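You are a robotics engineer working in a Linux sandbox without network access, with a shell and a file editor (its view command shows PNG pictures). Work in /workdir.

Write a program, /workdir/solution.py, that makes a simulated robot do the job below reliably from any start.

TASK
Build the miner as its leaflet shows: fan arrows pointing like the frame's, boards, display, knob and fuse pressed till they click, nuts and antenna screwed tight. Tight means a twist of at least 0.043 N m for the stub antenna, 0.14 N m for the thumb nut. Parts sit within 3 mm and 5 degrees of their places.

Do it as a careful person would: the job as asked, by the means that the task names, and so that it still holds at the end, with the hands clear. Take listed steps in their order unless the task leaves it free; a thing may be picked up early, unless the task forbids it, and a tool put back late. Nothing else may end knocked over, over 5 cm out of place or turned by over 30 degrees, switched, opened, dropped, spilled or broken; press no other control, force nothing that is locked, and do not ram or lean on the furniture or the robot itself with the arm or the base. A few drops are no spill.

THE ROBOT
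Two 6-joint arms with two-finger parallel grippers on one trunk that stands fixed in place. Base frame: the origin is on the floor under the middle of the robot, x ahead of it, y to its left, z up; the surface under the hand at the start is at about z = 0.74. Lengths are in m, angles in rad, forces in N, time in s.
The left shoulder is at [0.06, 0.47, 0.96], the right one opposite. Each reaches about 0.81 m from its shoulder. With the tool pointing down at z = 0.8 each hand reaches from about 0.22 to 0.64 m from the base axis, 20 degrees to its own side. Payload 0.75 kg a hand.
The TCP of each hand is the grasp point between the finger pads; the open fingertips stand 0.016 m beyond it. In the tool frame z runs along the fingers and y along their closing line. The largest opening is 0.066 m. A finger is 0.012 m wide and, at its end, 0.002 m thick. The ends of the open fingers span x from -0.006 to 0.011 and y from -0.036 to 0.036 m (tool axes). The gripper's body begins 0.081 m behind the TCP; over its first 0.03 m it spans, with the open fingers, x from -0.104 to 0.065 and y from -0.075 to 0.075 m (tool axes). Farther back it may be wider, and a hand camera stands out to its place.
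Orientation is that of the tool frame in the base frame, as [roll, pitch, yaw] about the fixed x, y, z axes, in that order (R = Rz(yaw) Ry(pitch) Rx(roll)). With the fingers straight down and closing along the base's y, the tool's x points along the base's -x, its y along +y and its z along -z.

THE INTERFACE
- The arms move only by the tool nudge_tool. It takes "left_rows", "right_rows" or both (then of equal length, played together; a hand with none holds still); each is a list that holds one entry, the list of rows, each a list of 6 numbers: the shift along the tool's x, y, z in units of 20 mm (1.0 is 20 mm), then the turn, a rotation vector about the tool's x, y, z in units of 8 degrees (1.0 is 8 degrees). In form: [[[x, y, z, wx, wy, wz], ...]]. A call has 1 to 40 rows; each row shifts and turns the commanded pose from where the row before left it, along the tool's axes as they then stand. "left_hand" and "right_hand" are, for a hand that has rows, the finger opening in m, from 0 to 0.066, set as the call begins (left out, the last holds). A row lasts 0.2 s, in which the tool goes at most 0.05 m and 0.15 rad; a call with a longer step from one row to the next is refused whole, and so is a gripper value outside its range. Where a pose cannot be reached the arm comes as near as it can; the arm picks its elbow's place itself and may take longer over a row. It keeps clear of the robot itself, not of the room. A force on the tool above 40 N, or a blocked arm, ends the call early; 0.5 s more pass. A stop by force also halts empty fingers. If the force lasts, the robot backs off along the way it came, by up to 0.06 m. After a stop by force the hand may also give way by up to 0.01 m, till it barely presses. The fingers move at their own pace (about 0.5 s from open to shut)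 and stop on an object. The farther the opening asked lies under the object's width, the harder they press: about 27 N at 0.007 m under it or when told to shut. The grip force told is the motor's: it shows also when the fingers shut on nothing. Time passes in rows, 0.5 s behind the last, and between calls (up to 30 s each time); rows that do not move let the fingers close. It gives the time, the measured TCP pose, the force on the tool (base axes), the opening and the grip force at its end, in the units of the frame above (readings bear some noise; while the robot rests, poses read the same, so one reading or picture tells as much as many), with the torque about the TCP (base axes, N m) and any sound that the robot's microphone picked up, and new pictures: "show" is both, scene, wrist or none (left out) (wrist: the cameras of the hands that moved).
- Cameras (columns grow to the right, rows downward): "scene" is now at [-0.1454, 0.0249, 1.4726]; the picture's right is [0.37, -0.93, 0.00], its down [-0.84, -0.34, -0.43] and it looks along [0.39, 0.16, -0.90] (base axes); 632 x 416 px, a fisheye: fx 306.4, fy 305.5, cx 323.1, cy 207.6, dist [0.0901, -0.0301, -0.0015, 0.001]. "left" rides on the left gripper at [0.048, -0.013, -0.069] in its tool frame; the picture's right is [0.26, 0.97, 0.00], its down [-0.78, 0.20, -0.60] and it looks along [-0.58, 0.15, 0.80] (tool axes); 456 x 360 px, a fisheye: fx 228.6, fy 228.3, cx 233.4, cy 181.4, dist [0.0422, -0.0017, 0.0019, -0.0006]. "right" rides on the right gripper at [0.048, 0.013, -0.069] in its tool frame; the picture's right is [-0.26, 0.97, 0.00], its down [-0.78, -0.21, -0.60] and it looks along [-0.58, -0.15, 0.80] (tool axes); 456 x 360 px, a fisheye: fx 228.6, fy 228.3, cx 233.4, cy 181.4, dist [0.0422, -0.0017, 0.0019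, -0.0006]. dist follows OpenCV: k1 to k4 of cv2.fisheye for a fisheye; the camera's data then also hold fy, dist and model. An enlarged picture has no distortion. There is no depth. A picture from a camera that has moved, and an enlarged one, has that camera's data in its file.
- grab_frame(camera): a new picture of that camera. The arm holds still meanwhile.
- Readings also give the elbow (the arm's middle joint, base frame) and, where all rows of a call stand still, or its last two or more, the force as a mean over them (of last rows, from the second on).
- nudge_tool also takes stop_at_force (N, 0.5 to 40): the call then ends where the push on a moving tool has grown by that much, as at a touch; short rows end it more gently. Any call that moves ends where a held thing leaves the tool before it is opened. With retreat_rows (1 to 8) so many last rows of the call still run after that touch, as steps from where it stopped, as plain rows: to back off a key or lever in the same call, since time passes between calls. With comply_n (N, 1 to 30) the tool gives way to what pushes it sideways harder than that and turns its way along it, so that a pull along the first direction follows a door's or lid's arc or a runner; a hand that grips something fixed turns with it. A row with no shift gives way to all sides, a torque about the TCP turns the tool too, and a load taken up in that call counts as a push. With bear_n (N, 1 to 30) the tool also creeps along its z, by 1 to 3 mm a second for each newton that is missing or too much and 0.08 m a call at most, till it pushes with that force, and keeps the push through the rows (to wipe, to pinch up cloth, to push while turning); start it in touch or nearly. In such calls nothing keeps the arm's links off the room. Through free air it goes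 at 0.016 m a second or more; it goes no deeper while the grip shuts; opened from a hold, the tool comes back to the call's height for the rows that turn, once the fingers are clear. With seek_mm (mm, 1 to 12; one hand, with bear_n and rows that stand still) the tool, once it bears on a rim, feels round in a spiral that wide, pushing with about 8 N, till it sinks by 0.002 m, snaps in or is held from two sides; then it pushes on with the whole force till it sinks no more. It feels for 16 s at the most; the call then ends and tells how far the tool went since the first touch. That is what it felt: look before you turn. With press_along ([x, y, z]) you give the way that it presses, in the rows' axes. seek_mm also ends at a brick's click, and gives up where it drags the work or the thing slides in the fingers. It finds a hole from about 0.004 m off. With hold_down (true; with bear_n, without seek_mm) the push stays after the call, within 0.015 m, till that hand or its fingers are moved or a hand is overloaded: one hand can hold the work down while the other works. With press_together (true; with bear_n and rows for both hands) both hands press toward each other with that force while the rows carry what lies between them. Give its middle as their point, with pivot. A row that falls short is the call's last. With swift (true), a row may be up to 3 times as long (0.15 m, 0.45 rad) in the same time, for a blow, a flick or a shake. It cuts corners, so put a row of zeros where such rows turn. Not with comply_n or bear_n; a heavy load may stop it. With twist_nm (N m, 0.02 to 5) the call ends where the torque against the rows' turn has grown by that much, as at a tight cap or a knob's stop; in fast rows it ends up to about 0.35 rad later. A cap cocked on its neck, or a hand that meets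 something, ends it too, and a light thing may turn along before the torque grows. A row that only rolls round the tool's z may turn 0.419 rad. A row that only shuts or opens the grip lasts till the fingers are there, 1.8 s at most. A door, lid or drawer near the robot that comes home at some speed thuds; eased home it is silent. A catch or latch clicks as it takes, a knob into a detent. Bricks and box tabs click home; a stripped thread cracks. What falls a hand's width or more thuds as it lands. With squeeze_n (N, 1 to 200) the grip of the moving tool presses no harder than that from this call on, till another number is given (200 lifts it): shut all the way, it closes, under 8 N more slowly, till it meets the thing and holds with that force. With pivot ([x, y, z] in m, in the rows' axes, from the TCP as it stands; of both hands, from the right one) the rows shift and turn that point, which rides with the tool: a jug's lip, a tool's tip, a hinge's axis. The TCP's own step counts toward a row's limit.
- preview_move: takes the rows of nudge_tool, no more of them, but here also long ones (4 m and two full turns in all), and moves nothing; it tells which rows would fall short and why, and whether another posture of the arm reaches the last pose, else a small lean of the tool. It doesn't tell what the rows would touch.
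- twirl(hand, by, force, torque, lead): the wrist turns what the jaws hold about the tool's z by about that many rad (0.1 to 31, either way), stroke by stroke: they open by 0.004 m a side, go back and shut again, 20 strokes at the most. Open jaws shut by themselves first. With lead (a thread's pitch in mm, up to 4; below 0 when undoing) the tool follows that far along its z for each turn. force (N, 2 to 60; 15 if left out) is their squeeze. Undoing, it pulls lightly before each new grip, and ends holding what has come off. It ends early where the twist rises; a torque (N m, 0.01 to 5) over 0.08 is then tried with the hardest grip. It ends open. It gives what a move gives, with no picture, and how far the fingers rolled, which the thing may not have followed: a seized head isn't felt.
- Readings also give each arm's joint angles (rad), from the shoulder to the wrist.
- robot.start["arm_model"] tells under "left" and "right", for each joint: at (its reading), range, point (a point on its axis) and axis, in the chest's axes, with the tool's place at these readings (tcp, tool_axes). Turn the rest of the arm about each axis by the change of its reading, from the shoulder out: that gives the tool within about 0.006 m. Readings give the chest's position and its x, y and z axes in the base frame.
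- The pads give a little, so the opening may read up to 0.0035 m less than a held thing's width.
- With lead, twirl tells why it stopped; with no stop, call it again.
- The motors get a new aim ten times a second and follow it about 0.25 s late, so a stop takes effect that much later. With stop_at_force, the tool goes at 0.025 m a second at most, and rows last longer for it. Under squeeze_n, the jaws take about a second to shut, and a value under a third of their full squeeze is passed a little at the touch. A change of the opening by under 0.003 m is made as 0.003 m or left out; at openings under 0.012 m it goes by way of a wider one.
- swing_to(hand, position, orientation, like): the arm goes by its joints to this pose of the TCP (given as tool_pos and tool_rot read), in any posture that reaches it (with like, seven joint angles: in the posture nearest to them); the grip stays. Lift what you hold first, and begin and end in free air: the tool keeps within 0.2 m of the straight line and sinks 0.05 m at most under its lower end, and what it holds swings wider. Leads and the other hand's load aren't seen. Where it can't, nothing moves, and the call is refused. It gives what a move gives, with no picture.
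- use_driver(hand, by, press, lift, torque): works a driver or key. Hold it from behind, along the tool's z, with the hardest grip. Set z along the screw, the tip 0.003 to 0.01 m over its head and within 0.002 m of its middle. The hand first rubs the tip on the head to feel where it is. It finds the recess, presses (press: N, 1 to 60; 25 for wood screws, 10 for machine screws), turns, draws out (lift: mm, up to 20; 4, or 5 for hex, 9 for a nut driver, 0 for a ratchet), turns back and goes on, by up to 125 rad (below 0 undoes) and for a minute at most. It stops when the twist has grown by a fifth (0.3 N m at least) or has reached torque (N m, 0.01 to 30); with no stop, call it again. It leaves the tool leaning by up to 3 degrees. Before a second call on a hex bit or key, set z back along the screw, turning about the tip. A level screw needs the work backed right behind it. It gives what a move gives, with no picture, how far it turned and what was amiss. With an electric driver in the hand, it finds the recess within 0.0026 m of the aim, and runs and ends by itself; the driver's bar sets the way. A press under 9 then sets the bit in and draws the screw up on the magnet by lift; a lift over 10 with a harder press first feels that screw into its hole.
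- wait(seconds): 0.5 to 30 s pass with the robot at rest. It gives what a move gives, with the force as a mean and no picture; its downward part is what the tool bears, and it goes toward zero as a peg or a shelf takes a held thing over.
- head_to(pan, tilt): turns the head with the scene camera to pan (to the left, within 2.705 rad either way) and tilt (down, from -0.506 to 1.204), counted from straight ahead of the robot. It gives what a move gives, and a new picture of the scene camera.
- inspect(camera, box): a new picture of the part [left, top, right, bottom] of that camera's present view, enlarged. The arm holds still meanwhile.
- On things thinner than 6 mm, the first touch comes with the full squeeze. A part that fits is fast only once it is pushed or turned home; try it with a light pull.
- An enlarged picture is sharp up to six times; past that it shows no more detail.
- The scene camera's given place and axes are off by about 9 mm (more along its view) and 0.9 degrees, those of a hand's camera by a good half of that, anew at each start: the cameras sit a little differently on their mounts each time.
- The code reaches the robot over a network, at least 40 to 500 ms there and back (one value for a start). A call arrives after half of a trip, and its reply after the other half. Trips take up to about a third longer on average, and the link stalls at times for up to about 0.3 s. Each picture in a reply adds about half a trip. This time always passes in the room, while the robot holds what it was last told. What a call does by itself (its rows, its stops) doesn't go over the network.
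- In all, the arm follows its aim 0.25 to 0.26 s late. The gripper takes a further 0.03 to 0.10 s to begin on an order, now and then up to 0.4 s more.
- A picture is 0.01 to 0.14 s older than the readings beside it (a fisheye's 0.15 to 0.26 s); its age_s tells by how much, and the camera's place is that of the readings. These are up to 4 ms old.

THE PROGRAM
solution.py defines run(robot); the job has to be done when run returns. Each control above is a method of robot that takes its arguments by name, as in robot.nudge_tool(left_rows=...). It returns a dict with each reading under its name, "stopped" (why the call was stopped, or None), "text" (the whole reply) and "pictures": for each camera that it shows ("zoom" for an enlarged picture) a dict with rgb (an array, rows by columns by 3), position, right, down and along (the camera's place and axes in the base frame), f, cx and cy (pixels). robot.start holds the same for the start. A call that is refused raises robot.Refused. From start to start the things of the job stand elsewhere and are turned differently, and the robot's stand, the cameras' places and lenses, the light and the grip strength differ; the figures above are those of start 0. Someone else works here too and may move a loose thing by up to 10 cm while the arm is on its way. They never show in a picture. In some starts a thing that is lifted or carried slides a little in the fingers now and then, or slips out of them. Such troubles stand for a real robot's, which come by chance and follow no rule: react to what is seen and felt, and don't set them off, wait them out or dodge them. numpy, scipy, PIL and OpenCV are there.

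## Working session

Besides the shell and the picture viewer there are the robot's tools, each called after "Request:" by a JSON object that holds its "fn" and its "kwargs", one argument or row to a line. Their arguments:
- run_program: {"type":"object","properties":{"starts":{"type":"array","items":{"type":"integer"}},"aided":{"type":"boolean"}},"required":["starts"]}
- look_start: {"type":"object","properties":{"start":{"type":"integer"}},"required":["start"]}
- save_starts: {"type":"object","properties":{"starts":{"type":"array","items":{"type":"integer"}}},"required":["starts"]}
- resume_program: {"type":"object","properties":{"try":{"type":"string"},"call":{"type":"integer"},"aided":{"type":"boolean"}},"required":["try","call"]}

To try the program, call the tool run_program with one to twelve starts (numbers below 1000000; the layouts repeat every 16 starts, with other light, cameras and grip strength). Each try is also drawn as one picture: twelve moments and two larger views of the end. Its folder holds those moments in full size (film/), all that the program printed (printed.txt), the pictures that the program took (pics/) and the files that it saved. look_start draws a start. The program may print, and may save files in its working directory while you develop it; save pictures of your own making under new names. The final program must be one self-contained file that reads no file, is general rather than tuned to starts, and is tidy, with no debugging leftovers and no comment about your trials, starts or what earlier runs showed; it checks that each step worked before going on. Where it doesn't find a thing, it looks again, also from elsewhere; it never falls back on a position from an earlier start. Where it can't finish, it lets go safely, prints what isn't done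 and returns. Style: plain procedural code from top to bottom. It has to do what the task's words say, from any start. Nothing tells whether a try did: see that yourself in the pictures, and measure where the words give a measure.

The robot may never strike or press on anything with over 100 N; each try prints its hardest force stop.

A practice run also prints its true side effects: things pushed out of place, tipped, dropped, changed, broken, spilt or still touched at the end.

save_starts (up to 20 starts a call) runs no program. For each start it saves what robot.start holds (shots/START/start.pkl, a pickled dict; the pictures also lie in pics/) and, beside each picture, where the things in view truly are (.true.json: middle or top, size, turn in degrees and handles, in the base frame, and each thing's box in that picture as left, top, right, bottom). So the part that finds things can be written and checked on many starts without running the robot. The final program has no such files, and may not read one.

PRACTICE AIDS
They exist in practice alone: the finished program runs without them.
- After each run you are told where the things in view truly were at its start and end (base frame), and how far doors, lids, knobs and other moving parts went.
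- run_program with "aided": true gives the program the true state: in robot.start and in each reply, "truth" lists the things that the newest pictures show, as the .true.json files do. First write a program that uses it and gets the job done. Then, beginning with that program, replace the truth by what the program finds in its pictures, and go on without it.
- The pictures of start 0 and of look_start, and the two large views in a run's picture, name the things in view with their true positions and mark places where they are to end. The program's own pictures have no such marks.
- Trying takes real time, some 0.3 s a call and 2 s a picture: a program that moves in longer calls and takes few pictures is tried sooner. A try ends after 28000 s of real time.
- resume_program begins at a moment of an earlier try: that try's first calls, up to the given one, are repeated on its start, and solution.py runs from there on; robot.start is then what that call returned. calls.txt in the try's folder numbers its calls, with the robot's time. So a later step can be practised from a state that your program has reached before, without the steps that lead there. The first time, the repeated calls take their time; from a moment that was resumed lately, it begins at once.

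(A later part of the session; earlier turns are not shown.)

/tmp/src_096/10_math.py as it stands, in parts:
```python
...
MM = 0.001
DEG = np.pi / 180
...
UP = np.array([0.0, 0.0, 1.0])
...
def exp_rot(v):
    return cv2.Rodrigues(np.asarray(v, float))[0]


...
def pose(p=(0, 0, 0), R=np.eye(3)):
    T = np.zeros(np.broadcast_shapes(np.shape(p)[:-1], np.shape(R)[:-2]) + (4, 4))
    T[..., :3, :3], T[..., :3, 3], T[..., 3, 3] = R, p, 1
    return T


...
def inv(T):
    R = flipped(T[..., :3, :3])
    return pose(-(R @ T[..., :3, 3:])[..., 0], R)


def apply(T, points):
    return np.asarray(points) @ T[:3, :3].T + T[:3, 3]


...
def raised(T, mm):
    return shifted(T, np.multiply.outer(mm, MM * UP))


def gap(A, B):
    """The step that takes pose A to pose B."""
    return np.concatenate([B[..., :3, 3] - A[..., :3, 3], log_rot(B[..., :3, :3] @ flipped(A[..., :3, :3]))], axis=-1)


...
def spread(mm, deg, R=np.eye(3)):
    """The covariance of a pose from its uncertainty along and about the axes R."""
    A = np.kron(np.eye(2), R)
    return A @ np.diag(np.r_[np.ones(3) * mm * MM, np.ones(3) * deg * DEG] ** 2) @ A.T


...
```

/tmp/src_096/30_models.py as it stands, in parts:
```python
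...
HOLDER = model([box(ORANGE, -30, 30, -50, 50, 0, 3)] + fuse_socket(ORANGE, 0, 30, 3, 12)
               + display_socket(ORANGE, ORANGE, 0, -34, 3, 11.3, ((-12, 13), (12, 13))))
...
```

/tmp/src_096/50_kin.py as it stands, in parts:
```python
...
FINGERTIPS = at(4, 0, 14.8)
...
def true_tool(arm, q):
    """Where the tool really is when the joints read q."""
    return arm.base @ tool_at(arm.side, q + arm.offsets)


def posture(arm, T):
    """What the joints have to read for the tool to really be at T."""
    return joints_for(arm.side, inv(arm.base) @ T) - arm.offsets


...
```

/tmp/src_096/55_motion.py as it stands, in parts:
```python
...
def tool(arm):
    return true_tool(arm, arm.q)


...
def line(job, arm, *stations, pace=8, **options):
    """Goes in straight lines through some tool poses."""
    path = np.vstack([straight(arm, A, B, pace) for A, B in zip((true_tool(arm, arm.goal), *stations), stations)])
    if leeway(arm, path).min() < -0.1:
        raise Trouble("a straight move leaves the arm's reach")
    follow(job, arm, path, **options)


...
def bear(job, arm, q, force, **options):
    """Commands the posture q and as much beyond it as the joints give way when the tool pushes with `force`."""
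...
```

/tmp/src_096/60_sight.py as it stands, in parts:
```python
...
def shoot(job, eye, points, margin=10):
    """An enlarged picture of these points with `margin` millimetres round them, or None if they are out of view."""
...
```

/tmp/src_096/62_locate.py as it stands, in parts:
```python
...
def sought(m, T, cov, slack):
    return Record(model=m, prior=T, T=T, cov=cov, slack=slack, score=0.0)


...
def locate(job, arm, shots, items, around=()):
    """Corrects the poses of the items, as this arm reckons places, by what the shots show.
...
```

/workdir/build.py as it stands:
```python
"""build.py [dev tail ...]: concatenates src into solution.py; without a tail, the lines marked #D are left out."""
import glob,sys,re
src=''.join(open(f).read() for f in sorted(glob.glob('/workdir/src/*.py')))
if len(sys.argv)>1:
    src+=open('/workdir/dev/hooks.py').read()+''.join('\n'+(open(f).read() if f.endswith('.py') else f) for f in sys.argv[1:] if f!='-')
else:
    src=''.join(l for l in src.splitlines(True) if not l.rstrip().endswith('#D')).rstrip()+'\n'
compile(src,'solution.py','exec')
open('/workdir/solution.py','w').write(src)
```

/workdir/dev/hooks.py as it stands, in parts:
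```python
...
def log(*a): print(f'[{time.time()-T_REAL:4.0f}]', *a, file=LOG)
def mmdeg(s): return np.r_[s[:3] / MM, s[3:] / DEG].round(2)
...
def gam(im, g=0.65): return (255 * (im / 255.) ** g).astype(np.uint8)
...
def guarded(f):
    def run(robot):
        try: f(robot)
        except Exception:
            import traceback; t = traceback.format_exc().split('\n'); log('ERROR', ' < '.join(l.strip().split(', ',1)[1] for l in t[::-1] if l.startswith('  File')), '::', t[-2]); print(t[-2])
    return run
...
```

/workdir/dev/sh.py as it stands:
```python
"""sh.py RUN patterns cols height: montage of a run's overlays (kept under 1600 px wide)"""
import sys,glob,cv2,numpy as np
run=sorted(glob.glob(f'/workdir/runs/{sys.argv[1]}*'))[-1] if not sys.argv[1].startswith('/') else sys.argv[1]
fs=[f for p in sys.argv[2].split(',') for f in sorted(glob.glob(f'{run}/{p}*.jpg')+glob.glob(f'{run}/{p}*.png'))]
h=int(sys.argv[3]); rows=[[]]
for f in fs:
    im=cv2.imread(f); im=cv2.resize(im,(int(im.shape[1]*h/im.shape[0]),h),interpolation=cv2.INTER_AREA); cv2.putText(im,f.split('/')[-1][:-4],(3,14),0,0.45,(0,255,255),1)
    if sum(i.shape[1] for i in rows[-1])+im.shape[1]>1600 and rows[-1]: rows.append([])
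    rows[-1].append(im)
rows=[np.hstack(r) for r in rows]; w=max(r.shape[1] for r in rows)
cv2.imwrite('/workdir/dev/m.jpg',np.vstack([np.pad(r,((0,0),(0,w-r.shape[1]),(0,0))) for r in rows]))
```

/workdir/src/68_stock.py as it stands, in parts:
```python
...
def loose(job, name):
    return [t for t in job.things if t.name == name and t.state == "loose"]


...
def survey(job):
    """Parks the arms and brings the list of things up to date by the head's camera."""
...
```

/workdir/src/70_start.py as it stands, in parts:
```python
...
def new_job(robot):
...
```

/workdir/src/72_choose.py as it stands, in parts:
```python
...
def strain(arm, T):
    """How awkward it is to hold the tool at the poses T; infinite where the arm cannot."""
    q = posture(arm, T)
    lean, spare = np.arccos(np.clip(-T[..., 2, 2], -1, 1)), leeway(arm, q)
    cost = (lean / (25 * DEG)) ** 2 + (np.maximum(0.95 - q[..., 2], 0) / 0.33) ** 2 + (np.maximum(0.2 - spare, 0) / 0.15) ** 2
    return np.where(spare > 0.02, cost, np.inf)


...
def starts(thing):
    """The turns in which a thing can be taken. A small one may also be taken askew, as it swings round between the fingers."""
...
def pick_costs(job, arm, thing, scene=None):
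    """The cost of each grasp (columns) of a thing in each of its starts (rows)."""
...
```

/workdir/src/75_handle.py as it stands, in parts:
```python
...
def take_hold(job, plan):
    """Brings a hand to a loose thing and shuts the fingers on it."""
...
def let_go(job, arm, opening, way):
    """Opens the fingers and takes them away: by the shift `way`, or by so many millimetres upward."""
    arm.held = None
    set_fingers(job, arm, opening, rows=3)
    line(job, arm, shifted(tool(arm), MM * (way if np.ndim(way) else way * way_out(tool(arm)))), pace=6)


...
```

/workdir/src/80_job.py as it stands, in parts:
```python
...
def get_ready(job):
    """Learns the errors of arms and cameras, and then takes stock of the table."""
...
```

Request:
{"fn": "resume_program", "kwargs": {
  "try": "097_start156",
  "call": 1150
}}

```text
start 156: the program ran to its end; ended at 3265 s after 1080 calls; force stops 0; side effects: none; picture: runs/098_start156/film.png
truly, at the start (base frame, m): miner frame middle [0.533, 0.154, 0.786], turned 178.0 degrees; case fan middle [0.367, 0.487, 0.77], turned 79.0 degrees; case fan middle [0.473, 0.401, 0.77], turned -98.0 degrees; fan guard middle [0.487, 0.285, 0.78], turned -90.0 degrees; fan guard middle [0.515, 0.285, 0.78], turned -90.0 degrees; copper bus bar middle [0.55, 0.016, 0.744], turned -123.0 degrees; copper bus bar middle [0.452, -0.25, 0.744], turned 61.0 degrees; side panel middle [0.543, 0.285, 0.784], turned -90.0 degrees; side panel middle [0.571, 0.285, 0.784], turned -90.0 degrees; top deck middle [0.477, -0.047, 0.758], turned -151.0 degrees; hash board middle [0.265, 0.138, 0.78], turned -102.0 degrees; hash board middle [0.3, 0.131, 0.78], turned -102.0 degrees; hash board middle [0.335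, 0.123, 0.78], turned -102.0 degrees; thumb nut middle [0.421, 0.087, 0.746], turned -90.0 degrees; thumb nut middle [0.449, -0.351, 0.746], turned -104.0 degrees; control board middle [0.561, -0.173, 0.751], turned -175.0 degrees
truly, at the end (base frame, m): miner frame middle [0.297, -0.029, 0.786], turned 15.0 degrees; case fan middle [0.233, -0.046, 0.784], turned 15.0 degrees; case fan middle [0.362, -0.013, 0.784], turned 15.0 degrees; fan guard middle [0.219, -0.05, 0.789], turned 105.0 degrees; fan guard middle [0.376, -0.009, 0.789], turned -75.0 degrees; copper bus bar middle [0.268, -0.037, 0.819], turned -166.0 degrees; side panel middle [0.287, 0.009, 0.785], turned 15.0 degrees; side panel middle [0.307, -0.068, 0.785], turned 15.0 degrees; top deck middle [0.297, -0.029, 0.838], turned 14.0 degrees; hash board middle [0.298, -0.033, 0.786], turned 15.0 degrees; hash board middle [0.293, -0.011, 0.786], turned 15.0 degrees; hash board middle [0.304, -0.054, 0.786], turned 15.0 degrees; thumb nut middle [0.239, -0.083, 0.833], turned 122.0 degrees; control board middle [0.295, -0.046, 0.842], turned 15.0 degrees; display module middle [0.285, -0.049, 0.842], turned 14.0 degrees; speed knob middle [0.314, -0.04, 0.847], turned -53.0 degrees
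, 0.],
       [0., 0., 0.],
       [0., 0., 0.],
       [0., 0., 0.],
       [0., 0., 0.],
       [0., 0., 0.],
       [0., 0., 0.],
       [0., 0., 0.],
       [0., 0., 0.],
       [0., 0., 0.],
       [0., 0., 0.],
       [0., 0., 0.],
       [0., 0., 0.],
       [0., 0., 0.],
       [0., 0., 0.],
       [0., 0., 0.],
       [0., 0., 0.]]), centres=array([[ 0.  ,  0.  ,  0.01],
       [ 0.  ,  0.  ,  0.  ],
       [-0.  ,  0.  ,  0.  ]]), halves=array([[0.01, 0.  , 0.01],
       [0.  , 0.  , 0.  ],
       [0.  , 0.  , 0.  ]])), T=array([[-1.  , -0.04,  0.  ,  0.47],
       [ 0.04, -1.  , -0.03, -0.07],
       [ 0.  , -0.03,  1.  ,  0.75],
       [ 0.  ,  0.  ,  0.  ,  1.  ]]), state='held', on_frame=array([[1., 0., 0., 0.],
       [0., 1., 0., 0.],
       [0., 0., 1., 0.],
       [0., 0., 0., 1.]]), rack=None, place=0, refits=0, tumbled=True), grasp=np.int64(20), tries=11, failed=Counter({('fuse', np.int64(20)): 3, ('fuse', np.int64(30)): 2, ('deck', np.int64(0)): 0, ('bus bar', np.int64(0)): 0, ('thumb nut', np.int64(0)): 0, ('control board', np.int64(1)): 0, ('display', np.int64(1)): 0, ('knob', np.int64(0)): 0, ('antenna', np.int64(4)): 0, ('antenna', np.int64(0)): 0, ('holder', np.int64(18)): 0}), bias=array([-0.  , -0.  , -0.01, -0.02,  0.01,  0.01]), q=array([ 0.73,  0.52,  1.62,  0.84,  0.86, -1.6 ]), opening=29.9, squeeze=0.0, force=array([ 1.3,  1.9, -1.3]), twist=-0.02, eye=namespace(name='right', arm=namespace(...), mount=array([[-0.25, -0.78, -0.58,  0.05],
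       [ 0.97, -0.2 , -0.15,  0.01],
       [-0.  , -0.6 ,  0.8 , -0.07],
       [ 0.  ,  0.  ,  0.  ,  1.  ]]), error=array([ 0.  ,  0.  ,  0.01, -0.01, -0.01,  0.  ]), size=array([456, 360]), f=228.6, fy=228.3, cx=233.4, cy=181.4, dist=array([ 0.04, -0.  ,  0.  , -0.  ])), goal=array([ 0.73,  0.52,  1.63,  0.85,  0.87, -1.6 ]), lead=array([ 0.  , -0.01, -0.  , -0.  ,  0.  ,  0.  ]), sure=True, aim=array([ 0.74,  0.49,  1.61,  0.84,  0.87, -1.6 ]), base=array([[ 1.  , -0.  ,  0.  , -0.01],
       [ 0.  ,  1.  ,  0.  ,  0.  ],
       [-0.  , -0.  ,  1.  , -0.  ],
       [ 0.  ,  0.  ,  0.  ,  1.  ]]), offsets=array([ 0.  ,  0.  , -0.01, -0.01,  0.  , -0.03]), width=np.float64(19.1), grip=array([[-0.01,  0.76, -0.65,  0.01],
       [ 1.  ,  0.01, -0.01, -0.  ],
       [ 0.  , -0.65, -0.76,  0.02],
       [ 0.  ,  0.  ,  0.  ,  1.  ]])), grasp=array([[ 0.07,  1.  ,  0.07,  0.  ],
       [ 0.72, -0.1 ,  0.68, -0.05],
       [ 0.69, -0.  , -0.73,  0.03],
       [ 0.  ,  0.  ,  0.  ,  1.  ]]))
```

```bash
cd /workdir; cut -c1-200 runs/098*/log.txt | grep -v "locate\|group\|survey\|arrive\|checkpoint" | head -60
```

```text
[ 968] PLAN fit_part fuse right {'grasp': np.int64(30)} cost 11.1 [ 0.39 -0.32] []
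[ 972]     descend 0 -0.2 0.7 -1
[ 973]   gripped fuse 17.8 of 19.1 33.2 [-0.47  0.47 -0.24 -0.05 -0.05  0.09]
[ 975]   holder stays/rises [np.float64(0.0), np.float64(0.6194425389449595)]
[ 977] TROUBLE the fuse is stuck in its holder
[ 985] PLAN set_down holder right {'grasp': np.int64(18)} cost 8.7 [ 0.35 -0.34] [array([ 0.48, -0.03,  0.74])]
[ 989]     descend 0 -0.1 0.9 4
[ 989]   gripped holder 23.8 of 23.2 32.9 [ 0.77 -0.05  0.4  -0.18  0.21 -0.08]
[1007]    seen fuse [475.55 -66.33 746.04] 177 0 [0.71 0.64 0.8  1.   0.92]
[1009] PLAN fit_part fuse right {'grasp': np.int64(20)} cost 7.7 [ 0.48 -0.07] []
[1013]     descend 0 0.3 0.4 -1
[1014]   gripped fuse 18.0 of 19.1 33.2 [-0.42  0.31  0.01  0.14  0.1  -0.32]
[1014]   hold down [  9.63  47.39 -25.66] [ 0.12 -0.7  -0.71] 9.6774194790252 0
[1019]   pull 10 [ 0.74 -0.16 -0.98 -0.14 -0.02 -0.09] [  3.4   1.7 -14.3] [ 1.7 -1.6 29.8] 747.340423908716 18.0
[1020]   pull 18 [ 0.44 -0.08 -0.4   0.03  0.05  0.22] [  2.2   0.1 -19.1] [ 1.4 -0.9 31.4] 747.5325425395904 18.0
[1020]   pull 26 [ 1.22  0.43  1.31  0.45  0.16 -0.13] [  1.7  -1.6 -21.4] [ 0.9 -0.5 33.7] 748.0211203191668 18.0
[1026]   holder stays/rises [np.float64(0.0), np.float64(0.0)]
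[1031]   watch [0.07 0.88 0.46] 0.1699999999998299 2.426744878741651
[1042]   grip change [-0.31  0.51  0.45 -3.37  0.04 -0.27] on seat [-3.2   3.31 19.75 -3.22  0.32 -1.67]
[1067]   poke [ 0. -0.  0.] (np.float64(4.50833440972556), np.float64(11.888475187524621)) [-0.8  0.  14.3]
[1074]   grip change [ 1.54  2.28  0.72  6.47 -0.04 -0.77] on seat [-2.79  0.63 12.86  5.74 -0.03 -1.43]
[1074]   poked 2.9016219622509793 6.367370295682386
[1097]   poke [-0. -0.  0.] (np.float64(5.260497007075277), np.float64(12.39537308746257)) [-1.7 -1.2 15. ]
[1102]   grip change [ 0.57  1.19  0.74  3.38 -0.29 -0.46] on seat [-4.39 -0.14 13.04  2.45  0.1  -0.57]
[1102]   poked 4.3991285667411155 6.553648223854999
[1125]   poke [0. 0. 0.] (np.float64(5.109926731078775), np.float64(12.419473650004303)) [-0.8  0.5 13.4]
[1130]   grip change [-0.06  3.28  0.02  8.91 -0.51 -0.15] on seat [-4.92  0.55 12.31  8.19 -0.2  -0.21]
[1130]   poked 4.955293222864669 5.829592149622764
[1151]   poke [ 0. -0.  0.] (np.float64(4.849061496756962), np.float64(11.62977666653628)) [-0.3 -0.6 14.7]
[1157]   grip change [ 0.08 -0.73  0.68 -0.1  -0.29  0.29] on seat [-4.73 -1.95 12.32 -0.84 -0.2   0.1 ]
[1157]   poked 5.1241253755640965 5.843577845655201
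[1178]   poke [-0.79  0.14  0.  ] (np.float64(4.013067826803796), np.float64(12.186198301420939)) [-1.2 -1.1 14.8]
[1183]   grip change [ 0.02 -0.4   0.26 -1.36 -0.25  0.43] on seat [-3.85 -0.95 12.64 -2.42 -0.27 -0.08]
[1183]   poked 3.9683047990146676 6.17391967458923
[1204]   poke [0.68 0.43 0.  ] (np.float64(5.247617340843086), np.float64(12.535344094357843)) [ 0.2 -0.5 15. ]
[1209]   grip change [ 0.02 -0.95  0.05 -1.48 -0.3   0.07] on seat [-4.81 -2.01 12.45 -2.38 -0.4   0.11]
[1209]   poked 5.222124647895704 5.9980673879868736
[1230]   poke [-0.21 -0.77  0.  ] (np.float64(4.348351844355041), np.float64(12.773471660774153)) [ 0.6  0.  14.6]
[1235]   grip change [ 0.05  0.03 -0.39 -0.14 -0.25  0.12] on seat [-4.23 -0.67 12.32 -1.16 -0.1  -0.12]
[1235]   poked 4.285712528226586 5.833061275113204
[1257]   poke [-0.55  1.07  0.  ] (np.float64(4.885296872477365), np.float64(12.09914047596012)) [-1.8 -1.1 14.4]
[1262]   grip change [ 0.13  0.08  0.36  0.77 -0.06  0.15] on seat [-4.1  -2.06 12.51 -0.13 -0.11 -0.19]
[1262]   poked 4.593535702614222 6.028119656563858
[1285]   poke [ 1.13 -0.41  0.  ] (np.float64(6.189389732943131), np.float64(12.372336067504117)) [-0.3 -0.4 14.7]
[1290]   grip change [ 0.2  -0.74  0.23 -1.44 -0.25  0.21] on seat [-5.97 -1.61 12.6  -2.41  0.06  0.07]
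[1290]   poked 6.183384266874777 6.104853782932192
[1299] TROUBLE something is in the way of the right hand
[1317]   gone holder 0.00536288478189756
[1318] PLAN fit_part fuse right {'grasp': np.int64(20)} cost 7.6 [ 0.47 -0.07] []
[1325]   watch [0.07 0.88 0.46] 0.16999999999982993 2.4275238934578427
[1339]   grip change [-0.34  0.53 -0.02  2.3   0.21 -0.16] on seat [-1.37  2.11 19.38  2.67  0.34 -0.63]
[1361]   poke [ 0. -0.  0.] (np.float64(4.610352817504039), np.float64(12.00511250261876)) [ 0.3 -1.  13.8]
[1366]   grip change [-0.01 -0.3   0.39 -1.71 -0.1   0.16] on seat [-4.38 -1.78 12.64 -2.64 -0.08 -0.05]
[1366]   poked 4.727493183731777 6.155118089554913
[1389]   poke [-0. -0.  0.] (np.float64(5.064299272258717), np.float64(12.557085832637737)) [-1.1 -0.7 14.7]
[1394]   grip change [ 0.41 -0.3  -0.07 -0.63  0.    0.2 ] on seat [-4.87 -1.07 12.67 -1.39  0.12 -0.06]
[1394]   poked 4.989432265306016 6.187841937145382
[1416]   poke [0. 0. 0.] (np.float64(5.658114418686218), np.float64(12.498171818396278)) [-0.8 -0.5 14.6]
[1420]   grip change [ 0.06  0.4   0.19 -0.52 -0.05  0.2 ] on seat [-5.15 -1.23 12.67 -1.23  0.15 -0.05]
[1420]   poked 5.294062119636147 6.185078400762409
```

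```bash
cd /workdir && awk '{t=substr($0,2,4)+0} t>=1014 && t<=1027' runs/098*/log.txt | cut -c1-200; ls runs/098_start156/o*.jpg | sed -n 8,18p | tr '\n' ' '; ls runs/098_start156 | grep cp_ | head -5; sed -n 1205,1245p runs/098_start156/calls.txt | tr '\n' ';'
```

```text
[1014]   gripped fuse 18.0 of 19.1 33.2 [-0.42  0.31  0.01  0.14  0.1  -0.32]
[1014]   hold down [  9.63  47.39 -25.66] [ 0.12 -0.7  -0.71] 9.6774194790252 0
[1019]   pull 10 [ 0.74 -0.16 -0.98 -0.14 -0.02 -0.09] [  3.4   1.7 -14.3] [ 1.7 -1.6 29.8] 747.340423908716 18.0
[1020]   pull 18 [ 0.44 -0.08 -0.4   0.03  0.05  0.22] [  2.2   0.1 -19.1] [ 1.4 -0.9 31.4] 747.5325425395904 18.0
[1020]   pull 26 [ 1.22  0.43  1.31  0.45  0.16 -0.13] [  1.7  -1.6 -21.4] [ 0.9 -0.5 33.7] 748.0211203191668 18.0
[1026]     locate 0 [-5.82  2.13  9.25 -0.85 -0.23 -0.95] s:0.55/600/w0.6 r:0.49/600/w0.7
[1026]     locate 0 [-5.9  -1.09 -6.25 -0.16 -0.27 -1.23] s:0.60/600/w0.6 r:0.50/600/w0.2
[1026]   holder stays/rises [np.float64(0.0), np.float64(0.0)]
runs/098_start156/o008_c1189.jpg runs/098_start156/o009_c1198.jpg runs/098_start156/o010_survey.jpg runs/098_start156/o011_c1214.jpg runs/098_start156/o012_c1214.jpg runs/098_start156/o013_c1234.jpg runs/098_start156/o014_c1234.jpg runs/098_start156/o015_c1241.jpg runs/098_start156/o016_c1241.jpg runs/098_start156/o017_c1266.jpg runs/098_start156/o018_c1266.jpg cp_1177_trouble.pkl
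cp_1202_fuse.pkl
cp_1238_hover.pkl
cp_1510_trouble.pkl
cp_1524_hover.pkl
1205 2158.4 s inspect;1206 2158.7 s inspect;1207 2158.8 s inspect;1208 2159.0 s inspect;1209 2159.2 s inspect;1210 2159.4 s inspect;1211 2159.6 s inspect;1212 2159.8 s inspect;1213 2171.3 s nudge_tool;1214 2171.4 s inspect;1215 2172.7 s nudge_tool;1216 2173.6 s swing_to;1217 2174.4 s swing_to;1218 2175.3 s swing_to;1219 2176.2 s swing_to;1220 2177.0 s swing_to;1221 2178.6 s nudge_tool;1222 2180.1 s nudge_tool;1223 2187.0 s nudge_tool;1224 2187.9 s swing_to;1225 2188.7 s swing_to;1226 2190.2 s nudge_tool;1227 2191.8 s nudge_tool;1228 2193.4 s nudge_tool;1229 2195.0 s nudge_tool;1230 2197.7 s nudge_tool;1231 2198.7 s swing_to;1232 2205.8 s nudge_tool;1233 2205.9 s inspect;1234 2206.1 s inspect;1235 2208.8 s nudge_tool;1236 2210.8 s nudge_tool;1237 2213.3 s nudge_tool;1238 2220.7 s nudge_tool;1239 2220.8 s inspect;1240 2221.0 s inspect;1241 2221.2 s inspect;1242 2223.3 s swing_to;1243 2224.2 s swing_to;1244 2225.0 s swing_to;1245 2225.9 s swing_to;
```

```bash
cd /workdir && python3 dev/sh.py 098_start156 'o012_c,o014_c,o015_c,o017_c' 360
```

```text
(no output)
```

View /workdir/dev/m.jpg

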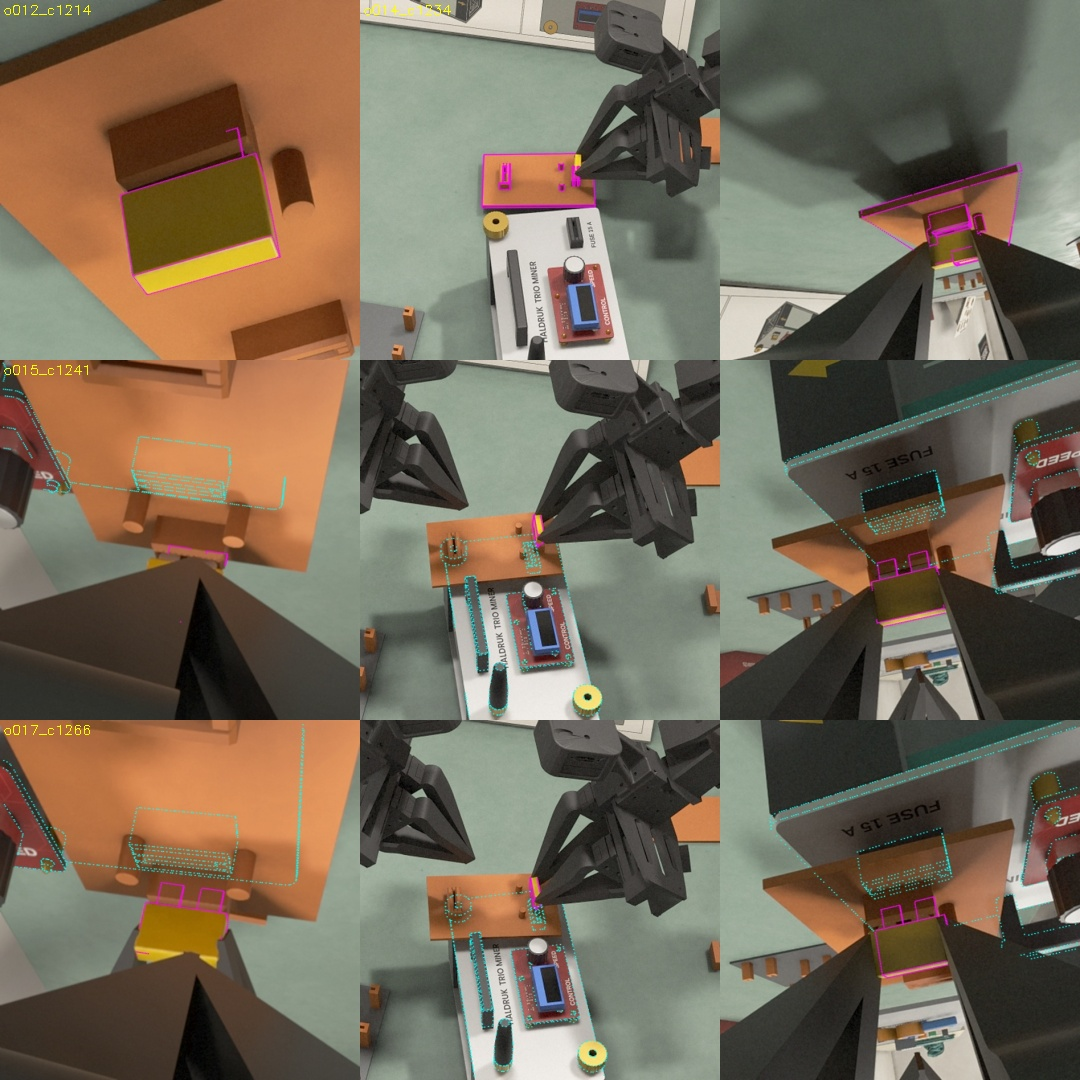

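```bash
cd /workdir && cat > dev/t_jam7.py <<'EOF'

START = int(os.getcwd().split('start')[-1])
ORDER = {12: 'abcd', 28: 'bacd', 44: 'cdab', 156: 'abcd'}.get(START, 'abcd')
def run(robot):
    job = new_job(robot); get_ready(job)
    fuse, holder = loose(job, 'fuse')[0], loose(job, 'holder')[0]
    arm = job.arms[1]; k = fuse.kind
    def look(tag):
        shots = [s for s in (shoot(job, eye, apply(holder.T, HOLDER.outline), 25) for eye in (job.head, arm.eye)) if s]
        parts = [sought(HOLDER, raised(holder.T, h), spread((4, 4, 8), (8, 6, 4)), 20) for h in (0, 16)]
        for part in parts:
            for slack in (20, 6):
                part.slack = slack; locate(job, arm, shots, [part])
        part = max(parts, key=lambda p: p.score)
        g = mmdeg(gap(pose(), inv(holder.T) @ part.T))
        log('GO', tag, 'holder', g, round(part.score, 2), arm.force, arm.opening)
        ims = [shoot(job, eye, (tool(arm) @ FINGERTIPS)[:3, 3] - 0.008 * UP, 22) for eye in (job.head, arm.eye)]
        NPIC[0] += 1; cv2.imwrite(f'x{NPIC[0]:03d}_{tag}.jpg', np.hstack([cv2.resize(gam(s.rgb), (400, 400)) for s in ims if s])[..., ::-1])
        return g[2] > 6
    def tryout(tag, T):
        line(job, arm, raised(T, 18), pace=6, calm=True)
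        stuck = look(tag)
        if stuck: line(job, arm, T, pace=3)
        return stuck
    def grab(g):
        c = pick_costs(job, arm, fuse)[:2, g]
        take_hold(job, Record(thing=fuse, arm=arm, grasp=g, start=starts(fuse)[c.argmin()]))
        return true_tool(arm, arm.goal)
    def rock(T, axis, turns, force, tag):
        c = apply(fuse.T, np.array([0, 0, 6]) * MM); axis = holder.T[:3, :3] @ np.array(axis)
        for t in turns:
            G = pose(c, exp_rot(axis * t * DEG)) @ pose(-c) @ T
            if np.isinf(strain(arm, G)): log('GO no reach', t); continue
            bear(job, arm, posture(arm, G), -force * UP)
            log('   rock', t, mmdeg(gap(T, tool(arm))), arm.force, arm.opening)
            if t == max(turns, key=abs): look(tag + '_far')
        bear(job, arm, arm.goal, 0 * UP)
    log('GO fuse in holder', mmdeg(gap(pose(), inv(holder.T) @ fuse.T)))
    held = 0; T = grab(0)
    if not tryout('plain', T): return
    for v in ORDER:
        g = 0 if v in 'ab' else 5
        if g != held:
            line(job, arm, raised(T, -1), pace=3); let_go(job, arm, arm.width + 16, 30); survey(job)
            fuse, holder = loose(job, 'fuse')[0], loose(job, 'holder')[0]
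            T, held = grab(g), g
        axis, sign = {'a': ((1, 0, 0), -1), 'b': ((1, 0, 0), 1), 'c': ((0, 1, 0), 1), 'd': ((0, 1, 0), -1)}[v]
        rock(T, axis, sign * np.array([0, 7, 14, 21, 28, 21, 14, 7, 0]), 14 if v == 'a' else 20, v)
        if not tryout(v, T): return
run = guarded(run)
EOF
python3 build.py dev/t_jam7.py
```

```text
(no output)
```

Request:
{"fn": "run_program", "kwargs": {
  "starts": [28,44,156],
  "aided": true
}}

```text
start 28: the program ran to its end; ended at 213 s after 90 calls; force stops 0; side effects: mn fuse is still touched; picture: runs/099_start28/film.png
truly, at the start (base frame, m): miner frame middle [0.533, 0.154, 0.786], turned 178.0 degrees; case fan middle [0.367, 0.487, 0.77], turned 79.0 degrees; case fan middle [0.473, 0.401, 0.77], turned -98.0 degrees; fan guard middle [0.487, 0.285, 0.78], turned -90.0 degrees; fan guard middle [0.515, 0.285, 0.78], turned -90.0 degrees; copper bus bar middle [0.55, 0.016, 0.744], turned -123.0 degrees; copper bus bar middle [0.452, -0.25, 0.744], turned 61.0 degrees; side panel middle [0.543, 0.285, 0.784], turned -90.0 degrees; side panel middle [0.571, 0.285, 0.784], turned -90.0 degrees; top deck middle [0.477, -0.048, 0.758], turned -151.0 degrees; hash board middle [0.265, 0.138, 0.78], turned -102.0 degrees; hash board middle [0.3, 0.131, 0.78], turned -102.0 degrees; hash board middle [0.335, 0.123, 0.78], turned -102.0 degrees; thumb nut middle [0.421, 0.087, 0.746], turned -90.0 degrees; thumb nut middle [0.449, -0.351, 0.746], turned -104.0 degrees; control board middle [0.561, -0.173, 0.751], turned -175.0 degrees
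truly, at the end (base frame, m): miner frame middle [0.533, 0.154, 0.786], turned 178.0 degrees; case fan middle [0.367, 0.487, 0.77], turned 79.0 degrees; case fan middle [0.473, 0.401, 0.77], turned -98.0 degrees; fan guard middle [0.487, 0.285, 0.78], turned -90.0 degrees; fan guard middle [0.515, 0.285, 0.78], turned -90.0 degrees; copper bus bar middle [0.452, -0.25, 0.744], turned 61.0 degrees; side panel middle [0.543, 0.285, 0.784], turned -90.0 degrees; side panel middle [0.571, 0.285, 0.784], turned -90.0 degrees; top deck middle [0.477, -0.048, 0.758], turned -151.0 degrees; hash board middle [0.265, 0.138, 0.78], turned -102.0 degrees; hash board middle [0.3, 0.131, 0.78], turned -102.0 degrees; hash board middle [0.335, 0.123, 0.78], turned -102.0 degrees; thumb nut middle [0.421, 0.087, 0.746], turned -90.0 degrees; control board middle [0.561, -0.173, 0.751], turned -175.0 degrees; display module middle [0.575, -0.346, 0.744], turned -55.0 degrees; fuse middle [0.388, -0.322, 0.774], turned -61.0 degrees

start 44: the program ran to its end; ended at 371 s after 210 calls; force stops 0; side effects: mn stand is still touched; mn fuse is still touched; picture: runs/099_start44/film.png
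truly, at the start (base frame, m): miner frame middle [0.533, 0.154, 0.786], turned 178.0 degrees; case fan middle [0.367, 0.487, 0.77], turned 79.0 degrees; case fan middle [0.473, 0.401, 0.77], turned -98.0 degrees; fan guard middle [0.487, 0.285, 0.78], turned -90.0 degrees; fan guard middle [0.515, 0.285, 0.78], turned -90.0 degrees; copper bus bar middle [0.55, 0.016, 0.744], turned -123.0 degrees; copper bus bar middle [0.452, -0.25, 0.744], turned 61.0 degrees; side panel middle [0.543, 0.285, 0.784], turned -90.0 degrees; side panel middle [0.571, 0.285, 0.784], turned -90.0 degrees; top deck middle [0.477, -0.047, 0.758], turned -151.0 degrees; hash board middle [0.265, 0.138, 0.78], turned -102.0 degrees; hash board middle [0.3, 0.131, 0.78], turned -102.0 degrees; hash board middle [0.335, 0.123, 0.78], turned -102.0 degrees; thumb nut middle [0.421, 0.087, 0.746], turned -90.0 degrees; thumb nut middle [0.449, -0.351, 0.746], turned -104.0 degrees; control board middle [0.561, -0.173, 0.751], turned -175.0 degrees
truly, at the end (base frame, m): miner frame middle [0.533, 0.154, 0.786], turned 178.0 degrees; case fan middle [0.367, 0.487, 0.77], turned 79.0 degrees; case fan middle [0.473, 0.401, 0.77], turned -98.0 degrees; fan guard middle [0.487, 0.285, 0.78], turned -90.0 degrees; fan guard middle [0.515, 0.285, 0.78], turned -90.0 degrees; copper bus bar middle [0.55, 0.016, 0.744], turned -123.0 degrees; copper bus bar middle [0.452, -0.25, 0.744], turned 61.0 degrees; side panel middle [0.543, 0.285, 0.784], turned -90.0 degrees; side panel middle [0.571, 0.285, 0.784], turned -90.0 degrees; top deck middle [0.477, -0.047, 0.758], turned -151.0 degrees; hash board middle [0.265, 0.138, 0.78], turned -102.0 degrees; hash board middle [0.3, 0.131, 0.78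], turned -102.0 degrees; hash board middle [0.335, 0.123, 0.78], turned -102.0 degrees; thumb nut middle [0.421, 0.087, 0.746], turned -90.0 degrees; thumb nut middle [0.449, -0.351, 0.746], turned -104.0 degrees; control board middle [0.561, -0.173, 0.751], turned -175.0 degrees

start 156: the program ran to its end; ended at 327 s after 187 calls; force stops 0; side effects: mn stand is still touched; mn fuse is still touched; picture: runs/099_start156/film.png
truly, at the start (base frame, m): miner frame middle [0.533, 0.154, 0.786], turned 178.0 degrees; case fan middle [0.367, 0.487, 0.77], turned 79.0 degrees; case fan middle [0.473, 0.401, 0.77], turned -98.0 degrees; fan guard middle [0.487, 0.285, 0.78], turned -90.0 degrees; fan guard middle [0.515, 0.285, 0.78], turned -90.0 degrees; copper bus bar middle [0.55, 0.016, 0.744], turned -123.0 degrees; copper bus bar middle [0.452, -0.25, 0.744], turned 61.0 degrees; side panel middle [0.543, 0.285, 0.784], turned -90.0 degrees; side panel middle [0.571, 0.285, 0.784], turned -90.0 degrees; top deck middle [0.477, -0.047, 0.758], turned -151.0 degrees; hash board middle [0.265, 0.138, 0.78], turned -102.0 degrees; hash board middle [0.3, 0.131, 0.78], turned -102.0 degrees; hash board middle [0.335, 0.123, 0.78], turned -102.0 degrees; thumb nut middle [0.421, 0.087, 0.746], turned -90.0 degrees; thumb nut middle [0.449, -0.351, 0.746], turned -104.0 degrees; control board middle [0.561, -0.173, 0.751], turned -175.0 degrees
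truly, at the end (base frame, m): miner frame middle [0.533, 0.154, 0.786], turned 178.0 degrees; case fan middle [0.367, 0.487, 0.77], turned 79.0 degrees; case fan middle [0.473, 0.401, 0.77], turned -98.0 degrees; fan guard middle [0.487, 0.285, 0.78], turned -90.0 degrees; fan guard middle [0.515, 0.285, 0.78], turned -90.0 degrees; copper bus bar middle [0.55, 0.016, 0.744], turned -123.0 degrees; copper bus bar middle [0.452, -0.25, 0.744], turned 61.0 degrees; side panel middle [0.543, 0.285, 0.784], turned -90.0 degrees; side panel middle [0.571, 0.285, 0.784], turned -90.0 degrees; top deck middle [0.477, -0.047, 0.758], turned -151.0 degrees; hash board middle [0.265, 0.138, 0.78], turned -102.0 degrees; hash board middle [0.3, 0.131, 0.78], turned -102.0 degrees; hash board middle [0.335, 0.123, 0.78], turned -102.0 degrees; thumb nut middle [0.421, 0.087, 0.746], turned -90.0 degrees; control board middle [0.561, -0.173, 0.751], turned -175.0 degrees; fuse middle [0.388, -0.321, 0.767], turned -62.0 degrees
```

```bash
cd /workdir; for d in runs/099*; do echo == $d; grep "GO\|ERROR\|rock -\?28" $d/log.txt | cut -c1-170; done
```

```text
== runs/099_start156
[ 109] GO fuse in holder [  0.11 -35.81   5.96  -0.08   0.    -2.89]
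[ 118] GO plain holder [ 1.97 -4.99 20.59 -0.29  0.63 -1.75] 0.68 [0.9 0.1 0.2] 4.199999999999999
[ 121] GO no reach -21
[ 121] GO no reach -28
[ 121] GO no reach -21
[ 127] GO a holder [ 1.63 -3.66 22.11  1.24  0.55 -2.09] 0.64 [-0.8 -0.5 -0.5] 4.199999999999999
[ 132]    rock 28 [  5.83   3.23  -4.75 -15.39  23.74  -0.03] [-3.4 -2.7 26.4] 4.4
[ 134] GO b_far holder [ 1.28 -3.3  -0.43  0.91  0.43 -2.19] 0.64 [-3.4 -2.7 26.4] 4.4
[ 142] GO b holder [ 3.04 -6.93 20.03 -2.24  1.33 -2.82] 0.67 [ 1.   0.4 -0.7] 4.199999999999999
[ 161]    rock 28 [ -5.9    4.63  -5.92 -22.68 -14.91  -0.7 ] [-0.7 -2.1 23.9] 22.7
[ 163] GO c_far holder [ 7.45 -2.14  2.44  0.49  5.09 -4.86] 0.57 [-0.7 -2.1 23.9] 22.7
[ 170] GO c holder [ 7.55 -4.8  30.59 -1.73  0.44 -4.55] 0.57 [-0.4 -0.6  0.2] 18.3
[ 177]    rock -28 [ -1.36 -11.04  -2.49  22.32  16.02   0.26] [-8.6 -2.9 31.9] 18.5
[ 179] GO d_far holder [  5.67   1.97  13.21  -0.99 -22.93  -5.12] 0.58 [-8.6 -2.9 31.9] 18.5
[ 187] GO d holder [ 5.45 -2.41 30.18 -0.61  0.6  -5.53] 0.56 [-0.3 -1.  -1.3] 18.3
== runs/099_start28
[ 104] GO fuse in holder [  0.27 -35.48   5.95  -0.15  -0.02  -2.51]
[ 113] GO plain holder [-5.5   1.9  -0.76  0.22  0.05 -3.07] 0.66 [ 1.  -0.2 -0.4] 4.4
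== runs/099_start44
[ 107] GO fuse in holder [  0.41 -35.58   5.96  -0.03   0.25 177.33]
[ 117] GO plain holder [-0.61 -0.94 20.21  0.27  0.8  -0.75] 0.65 [ 0.6 -0.5 -0.5] 4.3
[ 139]    rock 28 [ -6.07   5.04  -4.9  -22.7  -15.07  -0.52] [ 1.  -1.7 24.7] 22.8
[ 141] GO c_far holder [ 3.46  2.15  0.72  0.46  7.85 -2.27] 0.54 [ 1.  -1.7 24.7] 22.8
[ 149] GO c holder [ 4.17  2.22 23.77 -0.57  0.65 -3.41] 0.56 [-1.  -0.4 -0.8] 18.2
[ 155]    rock -28 [ -1.89 -10.17  -5.22  22.47  16.27   0.3 ] [-6.8 -2.1 29.3] 19.0
[ 157] GO d_far holder [  4.81   5.72  10.25  -0.74 -16.33  -4.1 ] 0.6 [-6.8 -2.1 29.3] 19.0
[ 165] GO d holder [ 3.37 -0.61 31.42 -1.91  2.1  -4.58] 0.5 [ 0.6 -0.3  0. ] 18.2
[ 185] GO no reach -21
[ 185] GO no reach -28
[ 185] GO no reach -21
[ 190] GO a holder [-2.1  -0.4  20.82 -0.04  0.62  0.1 ] 0.65 [-0.2  0.6 -0.4] 4.3
[ 195]    rock 28 [  6.23   2.61  -4.34 -13.36  24.41  -0.11] [-0.6 -0.3 23.8] 4.3
[ 197] GO b_far holder [-2.75  0.28  0.91  0.48 -0.38 -0.29] 0.66 [-0.6 -0.3 23.8] 4.3
[ 204] GO b holder [-2.9  -0.93 18.15 -1.67  0.77 -0.01] 0.68 [ 1.   1.4 -0.1] 4.3
```

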